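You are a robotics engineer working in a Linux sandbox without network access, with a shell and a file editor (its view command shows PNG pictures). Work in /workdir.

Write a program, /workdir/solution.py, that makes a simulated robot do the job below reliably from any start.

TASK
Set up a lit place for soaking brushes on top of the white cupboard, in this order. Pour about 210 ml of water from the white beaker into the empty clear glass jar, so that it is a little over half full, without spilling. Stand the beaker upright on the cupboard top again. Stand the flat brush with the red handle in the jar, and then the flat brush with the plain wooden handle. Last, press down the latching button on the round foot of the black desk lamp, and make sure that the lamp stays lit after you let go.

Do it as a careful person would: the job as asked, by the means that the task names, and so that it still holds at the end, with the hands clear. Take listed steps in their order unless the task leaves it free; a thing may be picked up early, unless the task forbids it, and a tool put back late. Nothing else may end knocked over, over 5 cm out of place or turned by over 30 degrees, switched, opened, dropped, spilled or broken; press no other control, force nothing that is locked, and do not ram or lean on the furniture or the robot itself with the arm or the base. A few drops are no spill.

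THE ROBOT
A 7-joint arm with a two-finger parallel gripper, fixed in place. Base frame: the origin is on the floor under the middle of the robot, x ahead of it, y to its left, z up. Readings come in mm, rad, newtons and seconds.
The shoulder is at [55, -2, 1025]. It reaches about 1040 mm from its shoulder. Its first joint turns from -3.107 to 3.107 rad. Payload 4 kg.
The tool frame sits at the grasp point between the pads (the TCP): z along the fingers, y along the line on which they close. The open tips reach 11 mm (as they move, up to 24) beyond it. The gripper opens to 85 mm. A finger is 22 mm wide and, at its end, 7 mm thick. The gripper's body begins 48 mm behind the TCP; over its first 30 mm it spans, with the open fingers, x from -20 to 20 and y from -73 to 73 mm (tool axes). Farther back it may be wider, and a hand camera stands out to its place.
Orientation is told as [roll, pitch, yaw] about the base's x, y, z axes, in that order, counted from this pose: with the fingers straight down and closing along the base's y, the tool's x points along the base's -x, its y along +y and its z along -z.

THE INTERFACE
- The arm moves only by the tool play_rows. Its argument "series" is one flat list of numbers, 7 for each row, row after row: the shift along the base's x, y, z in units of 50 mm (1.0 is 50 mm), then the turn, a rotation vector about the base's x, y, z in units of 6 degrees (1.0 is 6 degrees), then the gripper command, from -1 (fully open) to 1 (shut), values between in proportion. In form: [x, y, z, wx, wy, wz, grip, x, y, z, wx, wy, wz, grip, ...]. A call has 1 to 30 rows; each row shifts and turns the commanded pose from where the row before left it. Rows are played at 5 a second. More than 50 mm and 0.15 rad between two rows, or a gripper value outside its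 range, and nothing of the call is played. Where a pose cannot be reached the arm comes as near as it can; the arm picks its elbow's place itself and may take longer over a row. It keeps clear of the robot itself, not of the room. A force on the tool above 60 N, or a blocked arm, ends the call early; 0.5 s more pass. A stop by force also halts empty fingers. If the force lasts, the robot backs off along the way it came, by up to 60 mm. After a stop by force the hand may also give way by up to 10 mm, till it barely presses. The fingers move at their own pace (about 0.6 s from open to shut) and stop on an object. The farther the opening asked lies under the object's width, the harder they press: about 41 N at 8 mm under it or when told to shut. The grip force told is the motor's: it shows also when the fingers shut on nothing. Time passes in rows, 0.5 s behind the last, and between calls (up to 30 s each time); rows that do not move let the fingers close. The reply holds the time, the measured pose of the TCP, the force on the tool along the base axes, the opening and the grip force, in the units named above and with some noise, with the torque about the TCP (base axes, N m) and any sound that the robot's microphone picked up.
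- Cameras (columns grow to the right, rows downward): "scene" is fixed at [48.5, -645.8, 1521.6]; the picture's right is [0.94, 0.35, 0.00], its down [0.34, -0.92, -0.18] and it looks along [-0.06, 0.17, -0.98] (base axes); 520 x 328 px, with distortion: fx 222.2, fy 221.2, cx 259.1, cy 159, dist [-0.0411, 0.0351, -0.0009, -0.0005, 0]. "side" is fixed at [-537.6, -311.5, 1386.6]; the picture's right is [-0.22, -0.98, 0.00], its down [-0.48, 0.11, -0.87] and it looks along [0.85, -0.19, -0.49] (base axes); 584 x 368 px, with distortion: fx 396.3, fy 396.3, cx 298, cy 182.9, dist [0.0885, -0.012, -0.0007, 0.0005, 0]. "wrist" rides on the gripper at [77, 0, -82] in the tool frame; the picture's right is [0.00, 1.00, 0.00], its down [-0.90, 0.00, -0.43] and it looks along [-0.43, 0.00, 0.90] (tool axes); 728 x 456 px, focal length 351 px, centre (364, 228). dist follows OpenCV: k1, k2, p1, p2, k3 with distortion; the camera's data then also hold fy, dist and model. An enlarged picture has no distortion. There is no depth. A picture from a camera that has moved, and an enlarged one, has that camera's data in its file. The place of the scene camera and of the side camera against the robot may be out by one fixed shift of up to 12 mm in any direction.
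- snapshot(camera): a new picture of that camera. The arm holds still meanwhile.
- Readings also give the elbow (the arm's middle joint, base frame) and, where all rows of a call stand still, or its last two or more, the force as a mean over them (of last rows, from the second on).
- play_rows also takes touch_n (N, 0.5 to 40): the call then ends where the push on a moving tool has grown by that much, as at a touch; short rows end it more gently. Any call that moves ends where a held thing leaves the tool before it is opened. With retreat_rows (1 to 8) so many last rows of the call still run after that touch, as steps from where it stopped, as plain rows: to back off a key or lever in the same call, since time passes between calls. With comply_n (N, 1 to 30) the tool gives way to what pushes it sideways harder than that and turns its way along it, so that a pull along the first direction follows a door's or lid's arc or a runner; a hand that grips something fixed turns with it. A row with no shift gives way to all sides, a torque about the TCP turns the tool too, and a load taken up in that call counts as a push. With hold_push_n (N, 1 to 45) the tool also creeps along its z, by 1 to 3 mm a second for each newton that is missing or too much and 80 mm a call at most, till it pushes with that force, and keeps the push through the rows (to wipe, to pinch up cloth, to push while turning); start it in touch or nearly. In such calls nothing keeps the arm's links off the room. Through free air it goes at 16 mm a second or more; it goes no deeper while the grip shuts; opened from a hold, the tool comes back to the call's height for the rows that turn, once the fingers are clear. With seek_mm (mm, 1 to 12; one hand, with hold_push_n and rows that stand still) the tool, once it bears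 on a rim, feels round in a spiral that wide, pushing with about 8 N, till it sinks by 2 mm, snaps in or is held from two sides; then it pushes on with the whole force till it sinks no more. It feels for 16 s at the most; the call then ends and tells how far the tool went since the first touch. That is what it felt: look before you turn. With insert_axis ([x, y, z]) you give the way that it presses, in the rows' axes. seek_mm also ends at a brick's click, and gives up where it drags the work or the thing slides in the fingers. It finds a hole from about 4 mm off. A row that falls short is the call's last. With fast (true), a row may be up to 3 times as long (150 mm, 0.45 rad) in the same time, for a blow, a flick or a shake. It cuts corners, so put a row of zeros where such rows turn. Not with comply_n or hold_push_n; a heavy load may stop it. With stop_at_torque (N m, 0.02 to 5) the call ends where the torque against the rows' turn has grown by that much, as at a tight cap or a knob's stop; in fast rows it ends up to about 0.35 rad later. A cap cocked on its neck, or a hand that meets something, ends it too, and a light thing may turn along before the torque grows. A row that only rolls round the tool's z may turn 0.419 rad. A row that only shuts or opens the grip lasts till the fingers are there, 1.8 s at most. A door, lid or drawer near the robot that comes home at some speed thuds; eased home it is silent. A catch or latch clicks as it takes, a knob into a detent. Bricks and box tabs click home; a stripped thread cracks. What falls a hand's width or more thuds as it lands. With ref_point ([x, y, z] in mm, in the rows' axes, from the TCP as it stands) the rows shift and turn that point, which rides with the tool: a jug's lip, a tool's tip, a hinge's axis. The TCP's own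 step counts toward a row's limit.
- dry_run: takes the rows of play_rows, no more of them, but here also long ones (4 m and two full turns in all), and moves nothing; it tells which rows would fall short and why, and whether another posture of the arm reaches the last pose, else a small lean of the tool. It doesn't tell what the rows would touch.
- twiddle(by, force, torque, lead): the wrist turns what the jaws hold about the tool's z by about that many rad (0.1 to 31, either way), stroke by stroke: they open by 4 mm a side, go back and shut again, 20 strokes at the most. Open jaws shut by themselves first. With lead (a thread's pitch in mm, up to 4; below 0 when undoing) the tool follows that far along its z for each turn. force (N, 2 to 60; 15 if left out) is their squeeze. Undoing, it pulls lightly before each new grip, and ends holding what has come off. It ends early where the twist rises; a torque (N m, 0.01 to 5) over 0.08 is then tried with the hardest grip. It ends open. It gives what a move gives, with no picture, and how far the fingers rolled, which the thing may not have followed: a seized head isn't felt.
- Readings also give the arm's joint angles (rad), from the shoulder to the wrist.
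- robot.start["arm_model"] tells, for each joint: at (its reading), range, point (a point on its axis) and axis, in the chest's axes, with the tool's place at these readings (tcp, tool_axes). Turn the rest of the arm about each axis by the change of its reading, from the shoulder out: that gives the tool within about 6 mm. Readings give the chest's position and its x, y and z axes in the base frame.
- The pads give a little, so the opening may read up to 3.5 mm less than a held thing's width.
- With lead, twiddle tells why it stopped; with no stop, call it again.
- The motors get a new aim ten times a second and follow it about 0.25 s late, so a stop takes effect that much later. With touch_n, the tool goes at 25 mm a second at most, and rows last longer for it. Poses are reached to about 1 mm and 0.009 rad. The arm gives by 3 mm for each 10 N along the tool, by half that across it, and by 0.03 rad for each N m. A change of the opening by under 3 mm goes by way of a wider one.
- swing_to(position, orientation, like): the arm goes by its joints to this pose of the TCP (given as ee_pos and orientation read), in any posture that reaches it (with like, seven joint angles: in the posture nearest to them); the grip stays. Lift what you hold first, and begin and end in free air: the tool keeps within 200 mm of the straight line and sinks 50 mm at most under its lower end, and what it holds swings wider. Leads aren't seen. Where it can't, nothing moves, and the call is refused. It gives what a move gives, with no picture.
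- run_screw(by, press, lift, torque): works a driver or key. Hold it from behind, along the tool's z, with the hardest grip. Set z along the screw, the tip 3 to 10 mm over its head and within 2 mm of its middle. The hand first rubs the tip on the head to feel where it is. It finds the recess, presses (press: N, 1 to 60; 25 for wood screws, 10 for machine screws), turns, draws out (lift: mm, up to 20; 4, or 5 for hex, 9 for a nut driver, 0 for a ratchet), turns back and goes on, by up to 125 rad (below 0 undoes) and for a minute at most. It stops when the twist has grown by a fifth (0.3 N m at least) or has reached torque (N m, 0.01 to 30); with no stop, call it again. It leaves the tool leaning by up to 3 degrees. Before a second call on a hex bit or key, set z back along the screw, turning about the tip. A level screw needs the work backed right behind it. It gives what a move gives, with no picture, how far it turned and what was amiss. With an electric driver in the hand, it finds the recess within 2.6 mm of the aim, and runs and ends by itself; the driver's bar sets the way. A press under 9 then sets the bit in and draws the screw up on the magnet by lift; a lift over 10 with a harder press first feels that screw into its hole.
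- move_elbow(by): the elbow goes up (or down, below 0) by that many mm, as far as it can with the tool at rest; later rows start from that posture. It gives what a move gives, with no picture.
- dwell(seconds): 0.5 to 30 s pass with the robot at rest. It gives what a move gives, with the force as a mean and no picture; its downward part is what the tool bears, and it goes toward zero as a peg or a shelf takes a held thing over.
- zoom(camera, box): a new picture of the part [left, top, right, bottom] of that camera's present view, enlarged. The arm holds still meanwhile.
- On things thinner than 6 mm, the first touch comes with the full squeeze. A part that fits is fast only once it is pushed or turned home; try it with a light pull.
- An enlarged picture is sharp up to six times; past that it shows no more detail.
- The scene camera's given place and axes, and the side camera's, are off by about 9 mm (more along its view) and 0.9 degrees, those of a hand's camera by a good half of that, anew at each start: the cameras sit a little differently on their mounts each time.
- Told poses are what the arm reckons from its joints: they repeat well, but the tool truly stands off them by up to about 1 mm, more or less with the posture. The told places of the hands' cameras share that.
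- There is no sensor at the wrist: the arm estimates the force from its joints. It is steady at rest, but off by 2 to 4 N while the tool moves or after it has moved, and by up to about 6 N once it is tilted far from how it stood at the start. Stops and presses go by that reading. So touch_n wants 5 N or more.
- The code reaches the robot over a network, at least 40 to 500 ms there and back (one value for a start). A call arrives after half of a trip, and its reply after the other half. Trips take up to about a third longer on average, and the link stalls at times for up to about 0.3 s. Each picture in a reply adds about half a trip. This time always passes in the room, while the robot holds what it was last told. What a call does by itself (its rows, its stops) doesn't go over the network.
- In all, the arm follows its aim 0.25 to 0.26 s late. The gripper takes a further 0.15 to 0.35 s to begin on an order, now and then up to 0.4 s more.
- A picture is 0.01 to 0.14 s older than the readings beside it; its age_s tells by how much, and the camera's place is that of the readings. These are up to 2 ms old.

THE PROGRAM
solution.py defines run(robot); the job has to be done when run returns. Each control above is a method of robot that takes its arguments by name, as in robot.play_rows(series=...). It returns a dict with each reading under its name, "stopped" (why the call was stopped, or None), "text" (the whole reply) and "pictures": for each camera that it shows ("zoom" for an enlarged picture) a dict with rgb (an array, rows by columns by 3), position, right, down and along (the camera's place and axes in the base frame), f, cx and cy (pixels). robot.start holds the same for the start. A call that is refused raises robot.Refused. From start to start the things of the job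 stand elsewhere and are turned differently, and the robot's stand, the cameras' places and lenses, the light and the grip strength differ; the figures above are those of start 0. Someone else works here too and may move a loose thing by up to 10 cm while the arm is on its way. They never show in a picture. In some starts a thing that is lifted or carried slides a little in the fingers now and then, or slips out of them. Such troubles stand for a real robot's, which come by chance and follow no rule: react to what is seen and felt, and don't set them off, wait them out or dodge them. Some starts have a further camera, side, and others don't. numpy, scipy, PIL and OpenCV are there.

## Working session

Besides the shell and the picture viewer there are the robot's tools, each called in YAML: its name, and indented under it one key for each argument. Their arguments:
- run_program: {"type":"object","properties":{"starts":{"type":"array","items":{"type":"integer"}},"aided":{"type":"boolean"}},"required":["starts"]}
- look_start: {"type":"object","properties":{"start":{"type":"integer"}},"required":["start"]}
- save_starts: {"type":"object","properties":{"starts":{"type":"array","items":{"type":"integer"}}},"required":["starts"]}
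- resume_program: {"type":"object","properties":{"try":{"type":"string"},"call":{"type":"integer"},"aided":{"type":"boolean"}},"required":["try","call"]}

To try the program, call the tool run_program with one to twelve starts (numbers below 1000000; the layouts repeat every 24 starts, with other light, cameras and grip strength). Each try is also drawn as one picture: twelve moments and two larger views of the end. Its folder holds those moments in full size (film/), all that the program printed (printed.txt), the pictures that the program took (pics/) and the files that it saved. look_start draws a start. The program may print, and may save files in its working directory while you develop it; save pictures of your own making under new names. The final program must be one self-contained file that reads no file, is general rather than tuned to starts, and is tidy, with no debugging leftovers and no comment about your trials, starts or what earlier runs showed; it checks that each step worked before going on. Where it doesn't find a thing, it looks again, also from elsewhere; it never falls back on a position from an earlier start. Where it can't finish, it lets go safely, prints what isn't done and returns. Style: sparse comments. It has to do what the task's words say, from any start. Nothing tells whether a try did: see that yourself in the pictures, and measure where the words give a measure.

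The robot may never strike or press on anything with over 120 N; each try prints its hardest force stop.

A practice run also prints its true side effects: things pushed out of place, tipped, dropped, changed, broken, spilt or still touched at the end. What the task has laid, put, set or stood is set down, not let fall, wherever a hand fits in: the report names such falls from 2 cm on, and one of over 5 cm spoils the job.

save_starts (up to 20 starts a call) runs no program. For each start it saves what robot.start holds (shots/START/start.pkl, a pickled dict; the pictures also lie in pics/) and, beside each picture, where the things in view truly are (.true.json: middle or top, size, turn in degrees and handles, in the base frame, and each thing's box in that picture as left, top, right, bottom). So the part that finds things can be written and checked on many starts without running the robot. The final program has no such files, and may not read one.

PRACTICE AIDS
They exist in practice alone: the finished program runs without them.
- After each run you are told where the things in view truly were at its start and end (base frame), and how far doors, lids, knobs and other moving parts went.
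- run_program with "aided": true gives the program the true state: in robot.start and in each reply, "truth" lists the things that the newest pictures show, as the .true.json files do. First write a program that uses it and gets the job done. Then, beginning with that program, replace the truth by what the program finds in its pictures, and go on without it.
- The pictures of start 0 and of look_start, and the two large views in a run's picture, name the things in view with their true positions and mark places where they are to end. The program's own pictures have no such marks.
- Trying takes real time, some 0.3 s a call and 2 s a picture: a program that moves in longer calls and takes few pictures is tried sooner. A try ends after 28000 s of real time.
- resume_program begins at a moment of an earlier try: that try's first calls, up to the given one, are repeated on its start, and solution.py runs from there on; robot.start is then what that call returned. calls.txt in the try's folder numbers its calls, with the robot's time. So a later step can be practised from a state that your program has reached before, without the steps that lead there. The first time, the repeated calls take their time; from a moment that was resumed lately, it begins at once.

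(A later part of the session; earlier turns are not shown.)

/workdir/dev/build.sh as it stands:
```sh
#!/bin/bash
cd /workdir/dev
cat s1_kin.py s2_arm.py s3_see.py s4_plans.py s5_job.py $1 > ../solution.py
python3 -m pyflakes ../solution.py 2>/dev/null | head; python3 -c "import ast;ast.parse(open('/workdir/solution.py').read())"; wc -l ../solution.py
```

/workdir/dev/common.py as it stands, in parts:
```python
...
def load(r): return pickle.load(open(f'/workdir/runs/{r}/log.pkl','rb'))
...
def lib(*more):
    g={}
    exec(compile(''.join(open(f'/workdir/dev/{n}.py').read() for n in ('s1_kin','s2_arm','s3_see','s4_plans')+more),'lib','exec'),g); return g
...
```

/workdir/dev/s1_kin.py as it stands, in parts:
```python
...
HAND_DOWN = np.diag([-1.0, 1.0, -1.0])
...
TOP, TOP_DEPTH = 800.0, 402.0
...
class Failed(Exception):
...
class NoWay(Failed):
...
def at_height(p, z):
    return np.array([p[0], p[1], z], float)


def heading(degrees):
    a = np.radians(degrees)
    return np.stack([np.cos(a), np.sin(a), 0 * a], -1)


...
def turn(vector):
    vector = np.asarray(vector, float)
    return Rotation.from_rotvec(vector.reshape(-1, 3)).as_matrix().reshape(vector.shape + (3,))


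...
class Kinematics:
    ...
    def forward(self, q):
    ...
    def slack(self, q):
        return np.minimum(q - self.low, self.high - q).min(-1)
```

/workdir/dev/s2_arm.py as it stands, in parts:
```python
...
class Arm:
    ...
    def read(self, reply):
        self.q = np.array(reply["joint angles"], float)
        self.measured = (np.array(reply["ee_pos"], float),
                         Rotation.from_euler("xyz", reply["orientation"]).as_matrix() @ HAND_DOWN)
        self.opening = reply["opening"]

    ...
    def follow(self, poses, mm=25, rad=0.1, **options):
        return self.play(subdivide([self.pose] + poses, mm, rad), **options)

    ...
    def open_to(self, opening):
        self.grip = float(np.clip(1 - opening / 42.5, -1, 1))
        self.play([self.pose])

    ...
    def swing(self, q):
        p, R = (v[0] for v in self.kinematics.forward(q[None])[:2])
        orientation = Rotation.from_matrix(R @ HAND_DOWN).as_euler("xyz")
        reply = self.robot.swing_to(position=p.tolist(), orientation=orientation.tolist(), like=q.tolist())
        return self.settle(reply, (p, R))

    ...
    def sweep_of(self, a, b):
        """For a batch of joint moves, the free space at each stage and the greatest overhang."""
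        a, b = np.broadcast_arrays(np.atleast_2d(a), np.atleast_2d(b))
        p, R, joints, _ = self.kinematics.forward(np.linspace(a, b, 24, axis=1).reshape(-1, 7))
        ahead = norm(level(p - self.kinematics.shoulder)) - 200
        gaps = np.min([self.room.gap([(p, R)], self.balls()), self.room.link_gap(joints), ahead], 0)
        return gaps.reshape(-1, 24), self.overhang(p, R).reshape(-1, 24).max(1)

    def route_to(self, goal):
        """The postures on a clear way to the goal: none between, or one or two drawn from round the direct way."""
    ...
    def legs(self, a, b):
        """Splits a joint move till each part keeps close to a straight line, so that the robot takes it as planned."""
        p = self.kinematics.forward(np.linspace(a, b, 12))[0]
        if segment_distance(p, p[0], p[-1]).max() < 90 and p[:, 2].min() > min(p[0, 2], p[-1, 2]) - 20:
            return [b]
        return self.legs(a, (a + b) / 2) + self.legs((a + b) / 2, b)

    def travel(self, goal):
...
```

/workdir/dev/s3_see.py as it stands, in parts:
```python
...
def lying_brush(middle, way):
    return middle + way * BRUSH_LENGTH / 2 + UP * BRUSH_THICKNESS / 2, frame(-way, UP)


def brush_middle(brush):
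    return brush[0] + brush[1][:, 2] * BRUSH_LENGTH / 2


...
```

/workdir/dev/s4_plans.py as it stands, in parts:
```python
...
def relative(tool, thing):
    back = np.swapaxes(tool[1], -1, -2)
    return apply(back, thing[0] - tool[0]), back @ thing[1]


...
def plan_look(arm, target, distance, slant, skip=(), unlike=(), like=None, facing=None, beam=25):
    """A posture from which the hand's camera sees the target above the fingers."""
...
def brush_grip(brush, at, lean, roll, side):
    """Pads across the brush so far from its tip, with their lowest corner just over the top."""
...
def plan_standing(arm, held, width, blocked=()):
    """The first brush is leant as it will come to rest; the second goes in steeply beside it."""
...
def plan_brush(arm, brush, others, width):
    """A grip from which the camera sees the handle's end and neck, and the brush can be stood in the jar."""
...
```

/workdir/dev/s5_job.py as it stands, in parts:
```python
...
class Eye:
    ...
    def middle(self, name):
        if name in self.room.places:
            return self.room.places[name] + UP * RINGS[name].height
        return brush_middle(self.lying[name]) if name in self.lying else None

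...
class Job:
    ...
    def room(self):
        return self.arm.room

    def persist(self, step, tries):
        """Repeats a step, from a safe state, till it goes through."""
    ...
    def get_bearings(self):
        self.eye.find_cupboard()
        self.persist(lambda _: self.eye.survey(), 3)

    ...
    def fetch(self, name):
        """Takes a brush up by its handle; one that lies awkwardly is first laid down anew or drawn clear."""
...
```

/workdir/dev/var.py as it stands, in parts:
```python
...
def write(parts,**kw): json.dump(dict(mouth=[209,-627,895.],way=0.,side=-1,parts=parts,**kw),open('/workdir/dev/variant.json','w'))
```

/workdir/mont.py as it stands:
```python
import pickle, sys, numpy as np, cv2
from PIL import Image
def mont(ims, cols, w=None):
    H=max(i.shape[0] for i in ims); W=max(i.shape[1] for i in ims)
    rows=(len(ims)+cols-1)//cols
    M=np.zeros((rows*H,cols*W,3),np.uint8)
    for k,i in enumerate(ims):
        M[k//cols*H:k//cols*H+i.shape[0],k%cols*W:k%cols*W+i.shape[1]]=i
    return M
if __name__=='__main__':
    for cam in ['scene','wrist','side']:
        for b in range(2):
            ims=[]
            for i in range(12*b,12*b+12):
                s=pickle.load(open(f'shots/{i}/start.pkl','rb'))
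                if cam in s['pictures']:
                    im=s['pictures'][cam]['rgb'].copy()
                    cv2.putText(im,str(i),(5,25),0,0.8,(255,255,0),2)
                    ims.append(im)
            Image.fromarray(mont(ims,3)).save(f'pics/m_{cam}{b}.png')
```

View /workdir/runs/043_start199/film.png

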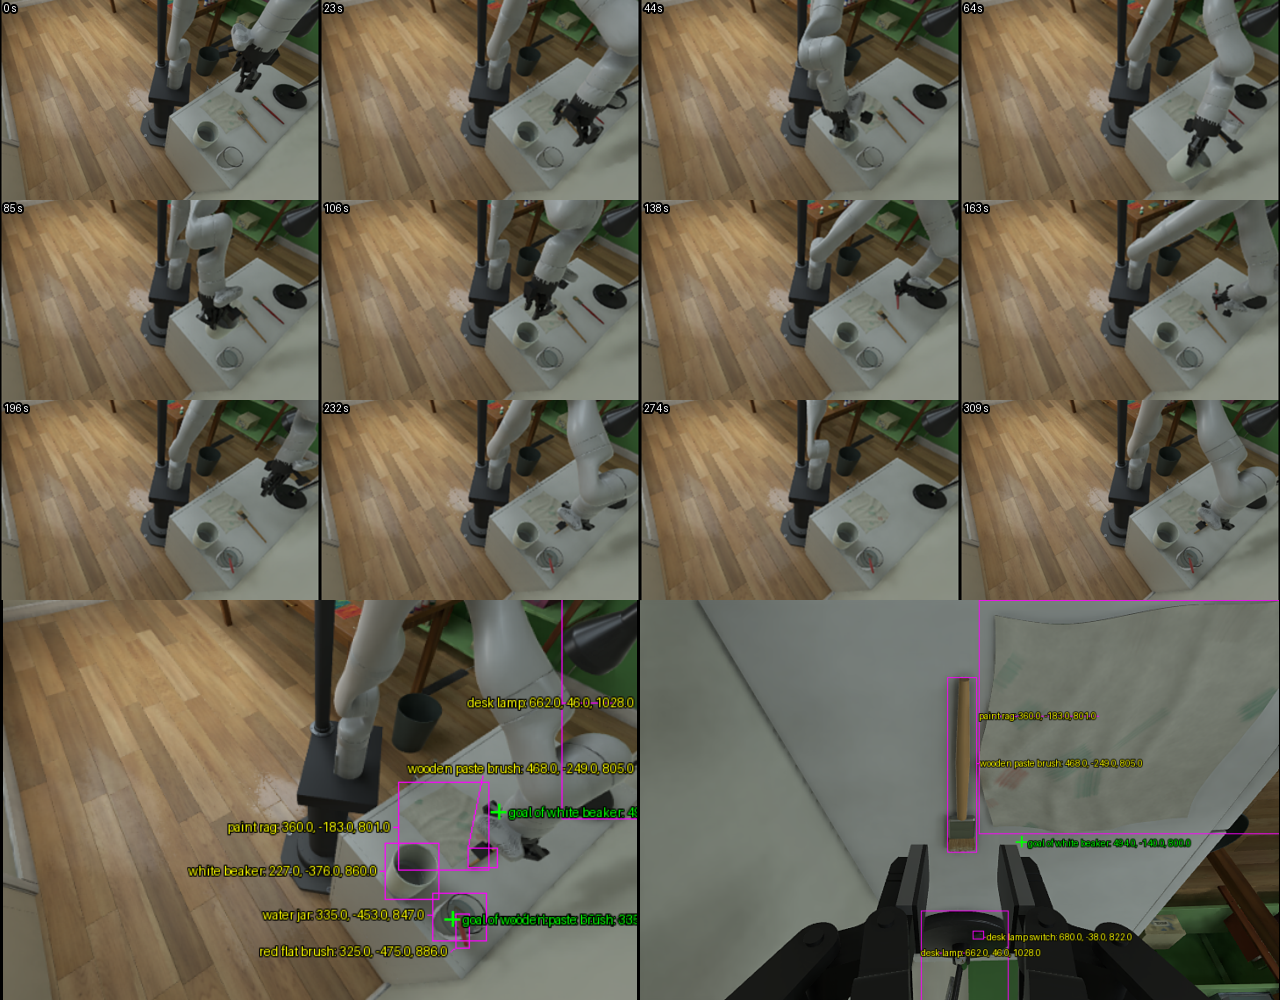

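View /workdir/runs/043_start303/film.png

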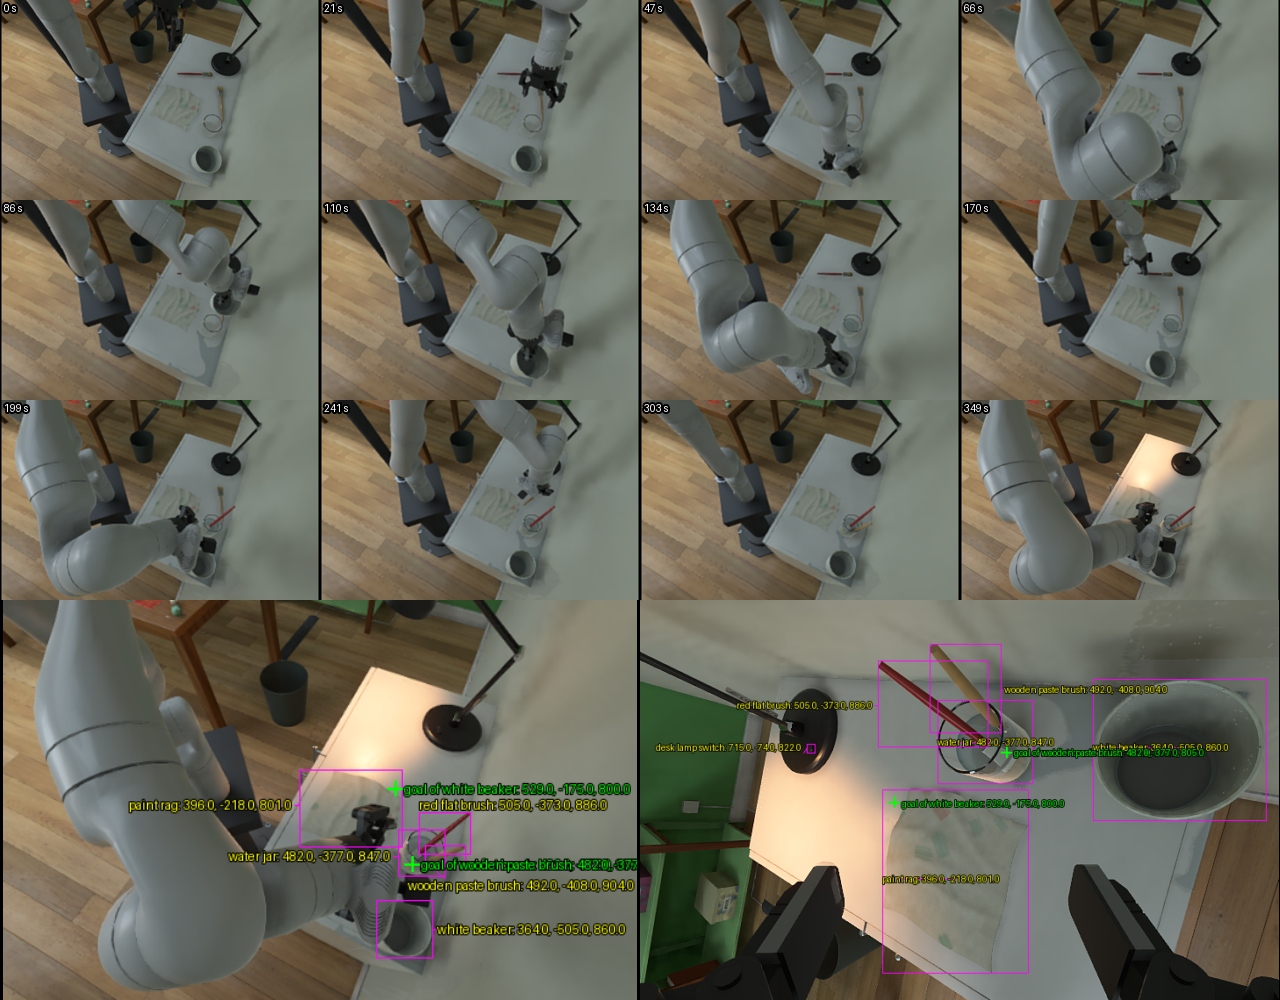

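```bash
cd /workdir/dev; ./build.sh trace.py
```

```text
1929 ../solution.py
```

run_program:
  starts: [199]
  aided: true

```text
start 199: the program ran to its end; ended at 329 s after 161 calls; force stops 0; side effects: none; picture: runs/044_start199/film.png
truly, at the start (base frame, mm): white beaker middle [228.0, -372.0, 860.0], turned -3.0 degrees; water jar middle [335.0, -453.0, 847.0], turned 13.0 degrees; supply cupboard top top [494.0, -140.0, 800.0], turned -135.0 degrees; red flat brush middle [590.0, -141.0, 805.0], turned 129.0 degrees; water jar top [335.0, -453.0, 805.0], turned 13.0 degrees; wooden paste brush middle [482.0, -255.0, 806.0], turned 125.0 degrees; desk lamp switch middle [680.0, -38.0, 822.0], slid to -0.0 (shut 0.0, open 2.0); paint rag middle [360.0, -183.0, 801.0], its own corners [[214.0, -184.0, 801.0], [351.0, -323.0, 801.0], [492.0, -186.0, 802.0], [356.0, -47.0, 802.0]], 100% lying open
truly, at the end (base frame, mm): white beaker middle [228.0, -372.0, 860.0], turned -8.0 degrees; water jar middle [335.0, -453.0, 847.0], turned 13.0 degrees; supply cupboard top top [494.0, -140.0, 800.0], turned -135.0 degrees; red flat brush middle [324.0, -474.0, 886.0], turned 60.0 degrees; water jar top [335.0, -453.0, 805.0], turned 13.0 degrees; wooden paste brush middle [304.0, -452.0, 905.0], turned -1.0 degrees; desk lamp switch middle [680.0, -38.0, 822.0], slid to -0.0 (shut 0.0, open 2.0); paint rag middle [360.0, -183.0, 801.0], its own corners [[214.0, -184.0, 801.0], [351.0, -323.0, 801.0], [492.0, -186.0, 802.0], [356.0, -47.0, 802.0]], 100% lying open
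truly, parts that move: desk lamp switch slides from 0 (shut) to 2 (open) mm: -0 at the start, -0 to 1.6 on the way, -0 at the end; left supply cupboard door turns from 0 (shut) to 108 (open) degrees: 0 at the start, 0 to 0 on the way, 0 at the end; right supply cupboard door turns from 0 (shut) to 108 (open) degrees: 0 at the start, 0 to 0 on the way, 0 at the end
The jar holds about 206 ml.
Both brushes stand in the water and the lamp is lit.
```

```bash
cd /workdir/dev; grep -v -E "search_ring|= find |> find |pic " ../runs/044_start199/out.txt | cut -c1-190 | sed -n '/stand_brush wood/,$p' | head -60; grep -h REFUSED ../runs/0[34]*/out.txt | cut -c1-330 | sort | uniq -c | sort -rn | head -20
```

```text
  194 > stand_brush wood
  194  > fetch wood
  198    = search_brush V27 wood [ 419.64 -192 -> (([ 422.66 -172.19  805.  ],R),0.88,True) 
  198    spot wood True [ 480.48 -253.78  805.  ] err [-1.5  1.2]
  198   = plan_brush ([ 422.66 -172.19  805 -> None 
  198   = plan_brush ([ 546.19 -182.45  805 -> ((150,20,0,1),[-0.95  0.45  0.    1.65 -0.39  1.1  -1.3 ],-14.23) 
  198   = plan_relay ([ 422.66 -172.19  805 -> ((85,0,0,1),[-0.53  0.48  0.    1.53  0.    1.13 -0.42],([ 546.19 -182.45  805.  ],R),None) 
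  198   > pick wood (85,0,0,1) [-0.53  0.48  0.    1.53  0.    1.13 -0.42]
  200    play_rows call 98 at [ 465.5 -179.4 1002. ] F [-1.7, -0.8, 1.9] op 30.4 
  207    play_rows call 102 at [ 472.9 -241.7  832.4] F [-0.9, -1.4, 1.8] op 30.4 
  210    play_rows call 103 at [ 473.3 -241.8  823.4] F [-1.3, -0.9, 2.6] op 30.4 stopped in row 10: the force on the tool changed by as much as was asked; the commanded pose now lies on the
  210    play_rows call 104 at [ 473.4 -241.8  825.5] F [-0.7, -1.5, 1.2] op 30.4 
  212    play_rows call 105 at [ 473.4 -241.8  825.4] F [-0.7, -1.5, 1.1] op 9.6 
  214   > lay ([ 546.19 -182.45  805.  ],R)
  219    play_rows call 108 at [ 480.8 -237.3  832.4] F [-0.1, -0.7, 1.4] op 9.6 
  221    play_rows call 109 at [ 480.6 -237.4  824.7] F [-0.3, -1.0, 1.9] op 9.6 
  223    play_rows call 110 at [ 480.6 -237.3  824.6] F [-0.4, -1.0, 1.1] op 30.0 
  229    TRUTH wooden paste brush [482.0, -255.0, 806.0] -> [470.0, -248.0, 805.0] 40.0 0
  229    = search_brush V29 wood [ 417.31 -194 -> (([ 545.81 -183.4   805.  ],R),0.69,True) 
  229    spot wood True [ 468.98 -247.41  805.  ] err [-1.   0.6]
  229   = plan_brush ([ 545.81 -183.4   805 -> ((150,20,0,1),[-0.95  0.45  0.    1.66 -0.39  1.1  -1.3 ],-14.34) 
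  229   > pick wood (150,20,0,1) [-0.95  0.45  0.    1.66 -0.39  1.1  -1.3 ]
  231    play_rows call 114 at [ 465.6 -182.5 1005.9] F [-0.4, 0.5, 1.1] op 30.0 
  238    play_rows call 118 at [ 422.6 -283.9  834.7] F [-0.7, -1.6, 1.4] op 30.0 
  241    play_rows call 119 at [ 423.8 -284.9  827.1] F [-0.6, -1.7, 2.9] op 30.0 stopped in row 9: the force on the tool changed by as much as was asked; the commanded pose now lies on the 
  242    play_rows call 120 at [ 423.6 -284.5  828.7] F [-1.0, -1.6, 1.9] op 30.0 
  243    play_rows call 121 at [ 423.6 -284.5  828.7] F [-0.9, -1.8, 1.3] op 9.6 
  247  > insert wood
  252    TRUTH wooden paste brush [470.0, -248.0, 805.0] -> [285.0, -326.0, 1010.0] 131.0 51
  252    spot jar True [ 333.56 -452.11  895.  ] err [-1.4  0.9]
  252   = brush_in_hand V31 ([ 303.6 -337.6 10 -> (([-140.03    0.89   79.52],R),0.75) 1.1s
  252   REFUSED swing_to it found no way there; nothing moved
  257   REFUSED swing_to it found no way there; nothing moved
  266   TRUTH wooden paste brush [285.0, -326.0, 1010.0] -> [306.0, -451.0, 1030.0] 7.0 93
  266   = brush_in_hand V32 ([ 278.4 -451.8 10 -> (([-140.81    0.76   78.71],R),0.73) 1.0s
  268   play_rows call 133 at [ 278.8 -451.4 1087.6] F [-0.5, 0.8, 1.6] op 9.6 
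  274   play_rows call 134 at [ 279.4 -451.4  971.2] F [-1.4, 0.6, 1.9] op 9.6 
  276   play_rows call 135 at [ 279.5 -451.4  962.1] F [-1.8, 0.2, 3.4] op 9.6 stopped in row 9: the force on the tool changed by as much as was asked; the commanded pose now lies on the row
  277   play_rows call 136 at [ 279.4 -451.3  963.1] F [-1.6, -0.1, 1.4] op 9.6 
  278   play_rows call 137 at [ 279.4 -451.4  963.3] F [-1.4, 0.0, 1.6] op 30.4 
  281   TRUTH wooden paste brush [306.0, -451.0, 1030.0] -> [304.0, -452.0, 905.0] -1.0 95
  281  = insert  -> V33 3.4s
  281  > standing wood (V33)
  285   spot jar True [ 332.43 -452.53  895.  ] err [-2.6  0.5]
  285   = search_standing (V33,V34) wood [ 332.4 -> (([ 343.36 -450.51  805.  ],[ 295.67 -451.73  999.23]),0.78) 
  285  = standing  -> ([ 343.36 -450.51  805.  ],[ 295.67 -451.73  999.23]) 
  285 > press_button 11
  285  > find_button 
  291    spot foot True [729.46 -26.73 812.  ] 
  291   = search_button V35 [729.46 -26.73 800 -> ([676.66 -39.13 825.  ],0.39) 
  298   = search_button V36 [729.46 -26.73 800 -> ([677.86 -39.53 825.  ],0.62) 
  298  = find_button  -> [677.86 -39.53 825.  ] 1.2s
  298  = plan_button [677.86 -39.53 825.  ] -> ((45,30),[-0.35  0.64  0.    1.51  2.5  -0.86 -1.62],-16.59) 
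  300  play_rows call 146 at [608.9 -56.1 898.7] F [0.5, -0.6, 1.6] op 0.0 
  303  = search_button V37 [729.46 -26.73 800 -> ([677.86 -39.13 825.  ],0.46) 
  307  play_rows call 149 at [675.8 -41.7 861. ] F [-0.6, -0.5, 1.9] op 0.0 
  311  play_rows call 150 at [675.1 -42.2 848.7] F [-0.7, -0.3, 3.3] op 0.0 stopped in row 16: the force on the tool changed by as much as was asked; the commanded pose now lies on the row's
  314 play_rows call 152 at [653.6 -63.3 921.1] F [0.1, -0.4, 0.4] op 0.0 
  319 = brightening V37 V38 -> 0.29 
  319 > check_jar 
      2   210   REFUSED swing_to it found no way there; nothing moved
      2   206   REFUSED swing_to it found no way there; nothing moved
      2   166    REFUSED swing_to it found no way there; nothing moved
      1   400   REFUSED swing_to it found no way there; nothing moved
      1   322    REFUSED swing_to it found no way there; nothing moved
      1   301    REFUSED swing_to it found no way there; nothing moved
      1   300    REFUSED swing_to it found no way there; nothing moved
      1   298    REFUSED swing_to it found no way there; nothing moved
      1   293    REFUSED swing_to it found no way there; nothing moved
      1   285    REFUSED swing_to it found no way there; nothing moved
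      1   282    REFUSED swing_to it found no way there; nothing moved
      1   281    REFUSED swing_to it found no way there; nothing moved
      1   278    REFUSED swing_to it found no way there; nothing moved
      1   275   REFUSED swing_to it found no way there; nothing moved
      1   271    REFUSED swing_to it found no way there; nothing moved
      1   270   REFUSED swing_to it found no way there; nothing moved
      1   266    REFUSED swing_to it found no way there; nothing moved
      1   264   REFUSED swing_to it found no way there; nothing moved
      1   262   REFUSED swing_to it found no way there; nothing moved
      1   257   REFUSED swing_to it found no way there; nothing moved
```

```bash
cd /workdir/dev; cat > x_199.py <<'EOF'

def run(robot):
    print({k: robot.start[k] for k in ('stopped', 'text')})
    m = robot.start['arm_model']; print(m['range'])
EOF
./build.sh "x_199.py"; grep -c REFUSED ../runs/0[34]*/out.txt | awk -F: '{n[$2]++} END{for(k in n) print k, n[k]}' | sort -n; grep -l REFUSED ../runs/0[34]*/out.txt | sed 's/.*runs.//;s/.out.txt//' | tr '\n' ' '
```

```text
1862 ../solution.py
0 31
1 19
2 8
3 4
4 2
5 3
032_start141 032_start150 032_start151 032_start152 032_start153 032_start154 032_start156 032_start157 033_start161 033_start163 033_start164 033_start165 033_start166 033_start168 033_start169 033_start171 033_start172 034_start173 034_start174 034_start175 034_start176 034_start177 034_start178 034_start179 034_start180 034_start181 034_start183 039_start185 039_start187 039_start189 039_start192 039_start193 040_start128 040_start188 042_start188 044_start199 
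```

resume_program:
  try: "043_start199"
  call: 127
  aided: true

```text
start 199: the program ran to its end; ended at 262 s after 0 calls; force stops 0; side effects: paste brush is still touched; picture: runs/045_start199/film.png
truly, at the start (base frame, mm): white beaker middle [228.0, -372.0, 860.0], turned -3.0 degrees; water jar middle [335.0, -453.0, 847.0], turned 13.0 degrees; supply cupboard top top [494.0, -140.0, 800.0], turned -135.0 degrees; red flat brush middle [590.0, -141.0, 805.0], turned 129.0 degrees; water jar top [335.0, -453.0, 805.0], turned 13.0 degrees; wooden paste brush middle [482.0, -255.0, 806.0], turned 125.0 degrees; desk lamp switch middle [680.0, -38.0, 822.0], slid to -0.0 (shut 0.0, open 2.0); paint rag middle [360.0, -183.0, 801.0], its own corners [[214.0, -184.0, 801.0], [351.0, -323.0, 801.0], [492.0, -186.0, 802.0], [356.0, -47.0, 802.0]], 100% lying open
truly, at the end (base frame, mm): white beaker middle [227.0, -376.0, 860.0], turned -7.0 degrees; water jar middle [335.0, -453.0, 847.0], turned 13.0 degrees; supply cupboard top top [494.0, -140.0, 800.0], turned -135.0 degrees; red flat brush middle [325.0, -475.0, 886.0], turned 61.0 degrees; water jar top [335.0, -453.0, 805.0], turned 13.0 degrees; wooden paste brush middle [159.0, -356.0, 1652.0], turned -120.0 degrees
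truly, parts that move: desk lamp switch slides from 0 (shut) to 2 (open) mm: -0 at the start, -0 to -0 on the way, -0 at the end; left supply cupboard door turns from 0 (shut) to 108 (open) degrees: 0 at the start, 0 to 0 on the way, 0 at the end; right supply cupboard door turns from 0 (shut) to 108 (open) degrees: 0 at the start, 0 to 0 on the way, 0 at the end
{'stopped': None, 'text': "clock: 261.6\nee_pos: [174.9, -294.0, 1661.0]\norientation: [2.197, 0.654, -2.403]\ncontact_force: [-2.0, 3.9, 3.3]\nft_torque: [0.72, 0.35, 0.1]\nopening: 9.6\ngripper_force: 24.6\njoint angles: [-1.311, -0.599, -0.054, 1.688, 1.129, -0.003, -0.353]\nelbow: [-6.1, 227.9, 1372.0]\nout of reach, approached as far as the arm can: row 4 (row 4: the arm would meet the robot's body; short by 14.0 mm and 0.035 rad)\njoints allow a turn about the tool's z of: [5.236, -0.349]\nchest position: [0.2, 0.1, 1024.8]\nchest axes: [[1.0, 0.0, 0.0], [0.0, 1.0, 0.0], [0.0, 0.0, 1.0]]"}
[[-3.05433, 3.05433], [-2.19911, 2.19911], [-3.05433, 3.05433], [0.03491, 2.53073], [-3.05433, 3.05433], [-2.04204, 2.04204], [-3.05433, 3.05433]]
```

```bash
cd /workdir/dev; cat > x_travel.py <<'EOF'

import pickle
def run(robot):
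    job = Job(robot); job.get_bearings(); arm, room, eye = job.arm, job.room, job.eye
    rng = np.random.default_rng(1); goals = []
    arm.open_to(12)
    for name in ("red", "wood"):
        for az in rng.uniform(0, 360, 5):
            b = lying_brush(at_height(brush_middle(eye.lying[name]), TOP), heading(az))
            p = plan_brush(arm, b, [], 24)
            if p:
                held = relative(brush_grip(b, *p[0]), b); s = plan_standing(arm, held, 24)
                goals += [p[1]] + ([s[1]] if s else [])
                q = s and plan_look(arm, eye.middle("jar"), 300, 20, ("jar",), like=s[1])
                if q is not None and s: goals.append(q)
    for name in ("jar", "beaker", "foot", "red"):
        for slant in (8, 35):
            q = plan_look(arm, eye.middle(name), 240, slant, (name,), [turn(rng.normal(0, 1, 3)) @ HAND_DOWN])
            if q is not None: goals.append(q)
    # the other wrist branch of each
    for q in list(goals):
        f = q.copy(); f[4] += np.pi; f[5] *= -1; f[6] += np.pi; f = (f + np.pi) % (2 * np.pi) - np.pi
        if arm.kinematics.slack(f) > 0.15 and rng.random() < 0.4: goals.append(f)
    log = []
    class Spy:
        Refused = robot.Refused
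        def __getattr__(s, n):
            def f(**k):
                q0 = arm.q.copy()
                try: r = getattr(robot, n)(**k)
                except robot.Refused as e: log.append((n, q0, k.get("like"), None, str(e))); raise
                log.append((n, q0, k.get("like"), np.array(r.get("joint angles", q0)), [l for l in r["text"].splitlines() if "reach" in l or "stopped" in l]))
                return r
            return f
    arm.robot = Spy(); fails = 0; N = 70
    for k in range(N):
        g = goals[rng.integers(len(goals))]; log.append(("goal", arm.q.copy(), g, None, ""))
        try: arm.travel(g)
        except Failed as e: fails += 1; log.append(("fail", arm.q.copy(), g, None, str(e)))
        else: log.append(("done", arm.q.copy(), g, None, ""))
    off = sum(1 for e in log if e[0] == "done" and np.abs(e[1] - e[2]).max() > 0.3)
    print(len(goals), "goals;", N, "travels;", sum(e[0] == "swing_to" for e in log), "swings;", sum(e[0] == "swing_to" and e[3] is None for e in log), "refused;", fails, "failed;", off, "in another posture")
    st = {k: v for k, v in robot.start.items() if k != "pictures"}
    pickle.dump((st, (room.front, room.out, room.cameras, room.places), log), open("travel.pkl", "wb"))
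EOF
./build.sh x_travel.py
```

```text
1902 ../solution.py
```

run_program:
  starts: [199,185,187,189,192,193]
  aided: true

```text
start 199: the program ran to its end; ended at 692 s after 183 calls; force stops 0; side effects: none; picture: runs/046_start199/film.png
truly, at the start (base frame, mm): white beaker middle [228.0, -372.0, 860.0], turned -3.0 degrees; water jar middle [335.0, -453.0, 847.0], turned 13.0 degrees; supply cupboard top top [494.0, -140.0, 800.0], turned -135.0 degrees; red flat brush middle [590.0, -141.0, 805.0], turned 129.0 degrees; water jar top [335.0, -453.0, 805.0], turned 13.0 degrees; wooden paste brush middle [482.0, -255.0, 806.0], turned 125.0 degrees; desk lamp switch middle [680.0, -38.0, 822.0], slid to -0.0 (shut 0.0, open 2.0); paint rag middle [360.0, -183.0, 801.0], its own corners [[214.0, -184.0, 801.0], [351.0, -323.0, 801.0], [492.0, -186.0, 802.0], [356.0, -47.0, 802.0]], 100% lying open
truly, at the end (base frame, mm): white beaker middle [228.0, -372.0, 860.0], turned -3.0 degrees; water jar middle [335.0, -453.0, 847.0], turned 13.0 degrees; supply cupboard top top [494.0, -140.0, 800.0], turned -135.0 degrees; red flat brush middle [590.0, -141.0, 805.0], turned 129.0 degrees; water jar top [335.0, -453.0, 805.0], turned 13.0 degrees; wooden paste brush middle [482.0, -255.0, 806.0], turned 125.0 degrees; paint rag middle [360.0, -183.0, 801.0], its own corners [[214.0, -184.0, 801.0], [351.0, -323.0, 801.0], [492.0, -186.0, 802.0], [356.0, -47.0, 802.0]], 100% lying open
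truly, parts that move: desk lamp switch slides from 0 (shut) to 2 (open) mm: -0 at the start, -0 to -0 on the way, -0 at the end; left supply cupboard door turns from 0 (shut) to 108 (open) degrees: 0 at the start, 0 to 0 on the way, 0 at the end; right supply cupboard door turns from 0 (shut) to 108 (open) degrees: 0 at the start, 0 to 0 on the way, 0 at the end
33 goals; 70 travels; 166 swings; 1 refused; 1 failed; 0 in another posture

start 185: the program ran to its end; ended at 637 s after 151 calls; force stops 0; side effects: none; picture: runs/046_start185/film.png
truly, at the start (base frame, mm): white beaker middle [407.0, -493.0, 860.0], turned 171.0 degrees; water jar middle [594.0, -476.0, 847.0], turned 11.0 degrees; supply cupboard top top [600.0, -246.0, 800.0], turned -135.0 degrees; red flat brush middle [682.0, -211.0, 805.0], turned -28.0 degrees; water jar top [594.0, -476.0, 805.0], turned 11.0 degrees; wooden paste brush middle [612.0, -294.0, 805.0], turned 141.0 degrees; desk lamp switch middle [786.0, -144.0, 822.0], slid to -0.0 (shut 0.0, open 2.0); paint rag middle [467.0, -289.0, 801.0], its own corners [[321.0, -290.0, 801.0], [457.0, -429.0, 801.0], [598.0, -291.0, 801.0], [464.0, -153.0, 802.0]], 100% lying open
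truly, at the end (base frame, mm): white beaker middle [407.0, -493.0, 860.0], turned 171.0 degrees; water jar middle [594.0, -476.0, 847.0], turned 11.0 degrees; supply cupboard top top [600.0, -246.0, 800.0], turned -135.0 degrees; red flat brush middle [682.0, -211.0, 805.0], turned -28.0 degrees; water jar top [594.0, -476.0, 805.0], turned 11.0 degrees; wooden paste brush middle [612.0, -294.0, 805.0], turned 141.0 degrees; paint rag middle [467.0, -289.0, 801.0], its own corners [[321.0, -290.0, 801.0], [457.0, -429.0, 801.0], [598.0, -291.0, 801.0], [464.0, -153.0, 802.0]], 100% lying open; desk lamp middle [768.0, -60.0, 1028.0], turned -135.0 degrees
truly, parts that move: desk lamp switch slides from 0 (shut) to 2 (open) mm: -0 at the start, -0 to -0 on the way, -0 at the end; left supply cupboard door turns from 0 (shut) to 108 (open) degrees: 0 at the start, 0 to 0 on the way, 0 at the end; right supply cupboard door turns from 0 (shut) to 108 (open) degrees: 0 at the start, 0 to 0 on the way, 0 at the end
30 goals; 70 travels; 136 swings; 0 refused; 0 failed; 0 in another posture

start 187: the program ran to its end; ended at 595 s after 172 calls; force stops 0; side effects: none; picture: runs/046_start187/film.png
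truly, at the start (base frame, mm): white beaker middle [-1.0, -381.0, 860.0], turned 141.0 degrees; water jar middle [88.0, -641.0, 847.0], turned -95.0 degrees; supply cupboard top top [350.0, -498.0, 800.0], turned 180.0 degrees; red flat brush middle [427.0, -535.0, 805.0], turned 98.0 degrees; water jar top [88.0, -641.0, 805.0], turned -95.0 degrees; wooden paste brush middle [323.0, -582.0, 805.0], turned -107.0 degrees; desk lamp switch middle [553.0, -558.0, 822.0], slid to -0.0 (shut 0.0, open 2.0)
truly, at the end (base frame, mm): white beaker middle [-1.0, -381.0, 860.0], turned 141.0 degrees; water jar middle [88.0, -641.0, 847.0], turned -95.0 degrees; supply cupboard top top [350.0, -498.0, 800.0], turned 180.0 degrees; red flat brush middle [427.0, -535.0, 805.0], turned 98.0 degrees; water jar top [88.0, -641.0, 805.0], turned -95.0 degrees; wooden paste brush middle [323.0, -582.0, 805.0], turned -107.0 degrees; desk lamp switch middle [553.0, -558.0, 822.0], slid to -0.0 (shut 0.0, open 2.0); paint rag middle [225.0, -434.0, 801.0], its own corners [[121.0, -332.0, 801.0], [120.0, -527.0, 801.0], [316.0, -529.0, 802.0], [318.0, -335.0, 802.0]], 100% lying open
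truly, parts that move: desk lamp switch slides from 0 (shut) to 2 (open) mm: -0 at the start, -0 to -0 on the way, -0 at the end; right supply cupboard door turns from 0 (shut) to 108 (open) degrees: 0 at the start, 0 to 0 on the way, 0 at the end; left supply cupboard door turns from 0 (shut) to 108 (open) degrees: 0 at the start, 0 to 0 on the way, 0 at the end
32 goals; 70 travels; 156 swings; 0 refused; 0 failed; 0 in another posture

start 189: the program ran to its end; ended at 648 s after 174 calls; force stops 0; side effects: none; picture: runs/046_start189/film.png
truly, at the start (base frame, mm): white beaker middle [173.0, -249.0, 860.0], turned 119.0 degrees; water jar middle [402.0, -370.0, 847.0], turned -37.0 degrees; supply cupboard top top [529.0, -104.0, 800.0], turned -135.0 degrees; red flat brush middle [578.0, -16.0, 805.0], turned -31.0 degrees; water jar top [402.0, -370.0, 805.0], turned -37.0 degrees; wooden paste brush middle [515.0, -260.0, 805.0], turned -6.0 degrees; paint rag middle [396.0, -148.0, 801.0], its own corners [[250.0, -149.0, 801.0], [387.0, -287.0, 801.0], [528.0, -150.0, 802.0], [391.0, -12.0, 802.0]], 100% lying open
truly, at the end (base frame, mm): white beaker middle [173.0, -249.0, 860.0], turned 119.0 degrees; water jar middle [402.0, -370.0, 847.0], turned -37.0 degrees; supply cupboard top top [529.0, -104.0, 800.0], turned -135.0 degrees; red flat brush middle [578.0, -16.0, 805.0], turned -31.0 degrees; water jar top [402.0, -370.0, 805.0], turned -37.0 degrees; wooden paste brush middle [515.0, -260.0, 805.0], turned -6.0 degrees; desk lamp switch middle [715.0, -3.0, 822.0], slid to -0.0 (shut 0.0, open 2.0); paint rag middle [396.0, -148.0, 801.0], its own corners [[250.0, -149.0, 801.0], [387.0, -287.0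, 801.0], [528.0, -150.0, 802.0], [391.0, -12.0, 802.0]], 100% lying open
truly, parts that move: desk lamp switch slides from 0 (shut) to 2 (open) mm: -0 at the start, -0 to -0 on the way, -0 at the end; right supply cupboard door turns from 0 (shut) to 108 (open) degrees: 0 at the start, 0 to 0 on the way, 0 at the end; left supply cupboard door turns from 0 (shut) to 108 (open) degrees: 0 at the start, 0 to 0 on the way, 0 at the end
40 goals; 70 travels; 155 swings; 2 refused; 0 failed; 1 in another posture

start 192: the program ran to its end; ended at 598 s after 171 calls; force stops 0; side effects: none; picture: runs/046_start192/film.png
truly, at the start (base frame, mm): white beaker middle [29.0, -477.0, 860.0], turned -25.0 degrees; water jar middle [243.0, -741.0, 847.0], turned -20.0 degrees; supply cupboard top top [350.0, -598.0, 800.0], turned -180.0 degrees; red flat brush middle [429.0, -552.0, 805.0], turned 89.0 degrees; water jar top [243.0, -741.0, 805.0], turned -20.0 degrees; wooden paste brush middle [341.0, -625.0, 805.0], turned -81.0 degrees; paint rag middle [225.0, -534.0, 801.0], its own corners [[121.0, -432.0, 801.0], [120.0, -627.0, 801.0], [317.0, -630.0, 802.0], [318.0, -435.0, 802.0]], 100% lying open
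truly, at the end (base frame, mm): white beaker middle [29.0, -477.0, 860.0], turned -25.0 degrees; water jar middle [243.0, -741.0, 847.0], turned -20.0 degrees; supply cupboard top top [350.0, -598.0, 800.0], turned -180.0 degrees; red flat brush middle [429.0, -552.0, 805.0], turned 89.0 degrees; water jar top [243.0, -741.0, 805.0], turned -20.0 degrees; wooden paste brush middle [341.0, -625.0, 805.0], turned -81.0 degrees; desk lamp switch middle [553.0, -658.0, 822.0], slid to -0.0 (shut 0.0, open 2.0); paint rag middle [225.0, -534.0, 801.0], its own corners [[121.0, -432.0, 801.0], [120.0, -627.0, 801.0], [317.0, -630.0, 802.0], [318.0, -435.0, 802.0]], 100% lying open; desk lamp middle [600.0, -586.0, 1028.0], turned 180.0 degrees
truly, parts that move: desk lamp switch slides from 0 (shut) to 2 (open) mm: -0 at the start, -0 to -0 on the way, -0 at the end; left supply cupboard door turns from 0 (shut) to 108 (open) degrees: 0 at the start, 0 to 0 on the way, 0 at the end
28 goals; 70 travels; 154 swings; 2 refused; 1 failed; 0 in another posture

start 193: the program ran to its end; ended at 778 s after 231 calls; force stops 0; side effects: none; picture: runs/046_start193/film.png
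truly, at the start (base frame, mm): white beaker middle [447.0, -575.0, 860.0], turned 49.0 degrees; water jar middle [555.0, -496.0, 847.0], turned -101.0 degrees; supply cupboard top top [600.0, -246.0, 800.0], turned -135.0 degrees; red flat brush middle [615.0, -72.0, 805.0], turned 137.0 degrees; water jar top [555.0, -496.0, 805.0], turned -101.0 degrees; wooden paste brush middle [629.0, -355.0, 805.0], turned -46.0 degrees; desk lamp switch middle [786.0, -144.0, 822.0], slid to -0.0 (shut 0.0, open 2.0); paint rag middle [466.0, -289.0, 801.0], its own corners [[320.0, -290.0, 801.0], [457.0, -429.0, 801.0], [598.0, -292.0, 801.0], [462.0, -153.0, 802.0]], 100% lying open
truly, at the end (base frame, mm): white beaker middle [447.0, -575.0, 860.0], turned 49.0 degrees; water jar middle [555.0, -496.0, 847.0], turned -101.0 degrees; supply cupboard top top [600.0, -246.0, 800.0], turned -135.0 degrees; red flat brush middle [615.0, -72.0, 805.0], turned 137.0 degrees; water jar top [555.0, -496.0, 805.0], turned -101.0 degrees; wooden paste brush middle [629.0, -355.0, 805.0], turned -46.0 degrees; paint rag middle [466.0, -289.0, 801.0], its own corners [[320.0, -290.0, 801.0], [457.0, -429.0, 801.0], [598.0, -292.0, 801.0], [462.0, -153.0, 802.0]], 100% lying open; desk lamp middle [768.0, -60.0, 1028.0], turned -135.0 degrees
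truly, parts that move: desk lamp switch slides from 0 (shut) to 2 (open) mm: -0 at the start, -0 to -0 on the way, -0 at the end; left supply cupboard door turns from 0 (shut) to 108 (open) degrees: 0 at the start, 0 to 0 on the way, 0 at the end; right supply cupboard door turns from 0 (shut) to 108 (open) degrees: 0 at the start, 0 to 0 on the way, 0 at the end
33 goals; 70 travels; 215 swings; 1 refused; 0 failed; 0 in another posture
```

```bash
cd /workdir/dev; python3 - <<'EOF'
import glob,collections,re
c=collections.Counter()
for f in sorted(glob.glob('/workdir/runs/0[34]*/out.txt')):
    L=open(f).read().splitlines()
    for i,l in enumerate(L):
        if 'REFUSED' in l:
            ind=len(l[6:])-len(l[6:].lstrip()); ctx=[]
            for m in L[:i][::-1]:
                k=len(m[6:])-len(m[6:].lstrip())
                if m[6:].lstrip().startswith('> ') and k<ind: ctx.append(m[6:].split()[1]); ind=k
            c['/'.join(ctx[::-1])]+=1
print(c)
EOF
cat > t_travel.py <<'EOF'
from common import *
import glob,sys
g=lib()
for f in sorted(glob.glob(f'/workdir/runs/{sys.argv[1]}_*/travel.pkl')):
    st,room,log=pickle.load(open(f,'rb')); K=g['Kinematics'](st); print(f.split('/')[-2],room[1],room[2])
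    for i,e in enumerate(log):
        if e[0]=='swing_to' and e[3] is None:
            q=np.linspace(e[1],e[2],5); p,R,J,_=K.forward(q)
            print('  refused',e[1],'->',np.array(e[2])); print('    tcp',*p.round()); print('    elbow',*J[:,3].round()); print('    wrist',*J[:,5].round())
            for n in log[i+1:i+4]:
                if n[0] in('play_rows','fail','done'): print('     then',n[0],n[3],n[4])
EOF
python3 t_travel.py 046
```

```text
Counter({'stand_brush/insert/find': 38, 'stand_brush/insert': 25, 'fill_jar/water_in/find': 6, 'press_button/find_button/find': 1})
046_start185 [-0.71  0.71  0.  ] [array([ 398.9, -496.6, 1521.5]), array([ -216.5, -1161.7,  1395.4])]
046_start187 [-0.  1.  0.] [array([  50. , -488.4, 1524.1]), array([-926. , -314.5, 1540.3])]
046_start189 [-0.71  0.71  0.  ] [array([  60.1, -488.8, 1366.3]), array([-309.7, -604.4, 1317.5])]
  refused [-1.02 -0.16  0.02  1.86 -1.5   0.86  1.44] -> [-0.8  -0.73  0.07  2.1  -2.06  0.5   1.01]
    tcp [ 485. -267. 1357.] [ 461. -233. 1417.] [ 425. -200. 1467.] [ 379. -170. 1504.] [ 327. -143. 1527.]
    elbow [  21.   53. 1441.] [ -15.   99. 1427.] [ -54.  139. 1406.] [ -96.  171. 1376.] [-138.  196. 1340.]
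    wrist [ 183. -213. 1399.] [ 160. -162. 1411.] [ 132. -115. 1415.] [ 100.  -72. 1411.] [  67.  -35. 1400.]
     then play_rows [-1.39 -0.71  0.    2.1  -1.96  0.97  0.69] []
  refused [-1.02  0.01  0.31  1.93  2.57 -0.98 -1.49] -> [-0.51 -0.57  0.22  2.21  1.05  0.14 -1.32]
    tcp [ 287. -338. 1070.] [ 374. -346. 1176.] [ 393. -341. 1275.] [ 362. -330. 1323.] [ 318. -309. 1304.]
    elbow [  57.   -6. 1446.] [  20.   40. 1442.] [ -27.   76. 1430.] [ -81.   98. 1409.] [-139.  106. 1380.]
    wrist [ 133. -290. 1334.] [ 144. -234. 1350.] [ 142. -179. 1359.] [ 129. -130. 1361.] [ 106.  -89. 1355.]
     then play_rows [-1.49 -0.54 -0.15  2.2   1.66 -0.56 -2.03] []
046_start192 [ 0.  1. -0.] [array([ 410.7,  628.1, 1541.7]), array([-595.7, -523.4, 1291.4])]
  refused [-1.45  0.14  0.03  1.12  0.48  0.36  0.35] -> [-1.4  -0.29 -0.09  1.09  1.52 -0.33 -0.66]
    tcp [  77. -665. 1534.] [ 103. -595. 1661.] [ 147. -498. 1762.] [ 201. -387. 1826.] [ 256. -275. 1849.]
    elbow [  62.  -59. 1441.] [  57.  -14. 1445.] [  50.   30. 1444.] [  43.   74. 1438.] [  35.  117. 1428.]
    wrist [  98. -356. 1537.] [ 102. -297. 1575.] [ 104. -234. 1605.] [ 105. -168. 1629.] [ 103.  -99. 1645.]
     then play_rows [-0.26 -0.34  0.31  1.1   1.29  0.16  0.19] []
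  refused [-1.42  0.1  -0.1   1.05  1.66 -0.36 -0.8 ] -> [-1.23 -0.36 -0.18  0.94  0.6   0.34  0.28]
    tcp [ 306. -552. 1684.] [ 274. -466. 1785.] [ 234. -379. 1848.] [ 200. -299. 1877.] [ 183. -222. 1880.]
    elbow [  61.  -42. 1443.] [  53.    6. 1445.] [  41.   53. 1442.] [  25.   98. 1432.] [   5.  141. 1417.]
    wrist [ 137. -319. 1572.] [ 143. -244. 1614.] [ 140. -165. 1646.] [ 129.  -82. 1668.] [ 110.    2. 1679.]
     then play_rows [-1.04 -0.26 -0.09  0.96  1.14  0.27 -0.13] ["out of reach, approached as far as the arm can: row 14 (row 14: the arm would meet the robot's body; short by 6.0 mm and 0.0 rad)"]
     then fail None the arm was stopped on its way
046_start193 [-0.71  0.71  0.  ] [array([ 221.1, -496.5, 1521.5]), array([-554.8, -769.5, 1456.8])]
  refused [-0.38  0.05 -0.06  0.97 -1.96 -1.11  1.4 ] -> [-0.58  0.2  -0.01  1.08 -1.18  0.03 -0.26]
    tcp [ 411. -392. 1593.] [ 455. -404. 1650.] [ 513. -395. 1679.] [ 579. -376. 1668.] [ 639. -357. 1613.]
    elbow [  77.  -12. 1445.] [  90.  -20. 1444.] [ 103.  -28. 1443.] [ 115.  -38. 1440.] [ 126.  -49. 1438.]
    wrist [ 332.  -93. 1610.] [ 350. -119. 1591.] [ 364. -147. 1571.] [ 376. -175. 1550.] [ 384. -204. 1528.]
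     then play_rows [-0.5   0.19  0.08  1.09 -1.38  0.04 -0.08] []
046_start199 [-0.71  0.71  0.  ] [array([  47.9, -636.4, 1525.3]), array([-321.7, -585.1, 1287.4])]
  refused [-1.28  0.41  0.04  1.47  2.35 -1.18 -1.53] -> [-0.63 -0.31 -0.04  1.78  2.53 -0.8  -1.56]
    tcp [ 388. -451. 1082.] [ 441. -379. 1142.] [ 475. -297. 1198.] [ 488. -209. 1249.] [ 479. -122. 1296.]
    elbow [ 103. -163. 1410.] [  97.  -89. 1434.] [  68.  -20. 1445.] [  18.   36. 1442.] [ -47.   72. 1425.]
    wrist [ 181. -452. 1313.] [ 231. -366. 1369.] [ 253. -272. 1412.] [ 247. -180. 1441.] [ 216.  -97. 1457.]
     then play_rows [-1.44 -0.38 -0.48  1.76  2.14 -1.08 -1.25] []
```

```bash
cd /workdir/dev; python3 - <<'EOF'
s=open('x_travel.py').read()
s=s.replace("    log = []\n","""    job.persist(lambda _: job.fetch("red"), 4)
    goals = [q for q in goals if arm.sweep_of(q, q)[0].min() > 15]
    log = []
    def go(q, depth):
        try: return arm.swing(q)
        except robot.Refused:
            if depth < 3:
                log.append(("half", arm.q.copy(), q, None, depth))
                return go((arm.q + q) / 2, depth + 1) and go(q, depth + 1)
            p, R = arm.kinematics.forward(np.linspace(arm.q, q, 4)[1:])[:2]
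            return arm.follow(list(zip(p, R)), 35, 0.12)
    def travel(goal):
        route = arm.route_to(goal) or arm.route_to(goal)
        if route is None: raise NoWay("no way")
        for a, b in zip(route, route[1:]):
            for q in arm.legs(a, b):
                if not go(q, 0): raise Failed("stopped")
    arm.travel = travel
""")
s=s.replace("N = 70","N = 60").replace('''"in another posture")''','''"in another posture", arm.opening)''')
open('x_travel2.py','w').write(s)
EOF
./build.sh x_travel2.py
```

```text
1919 ../solution.py
```

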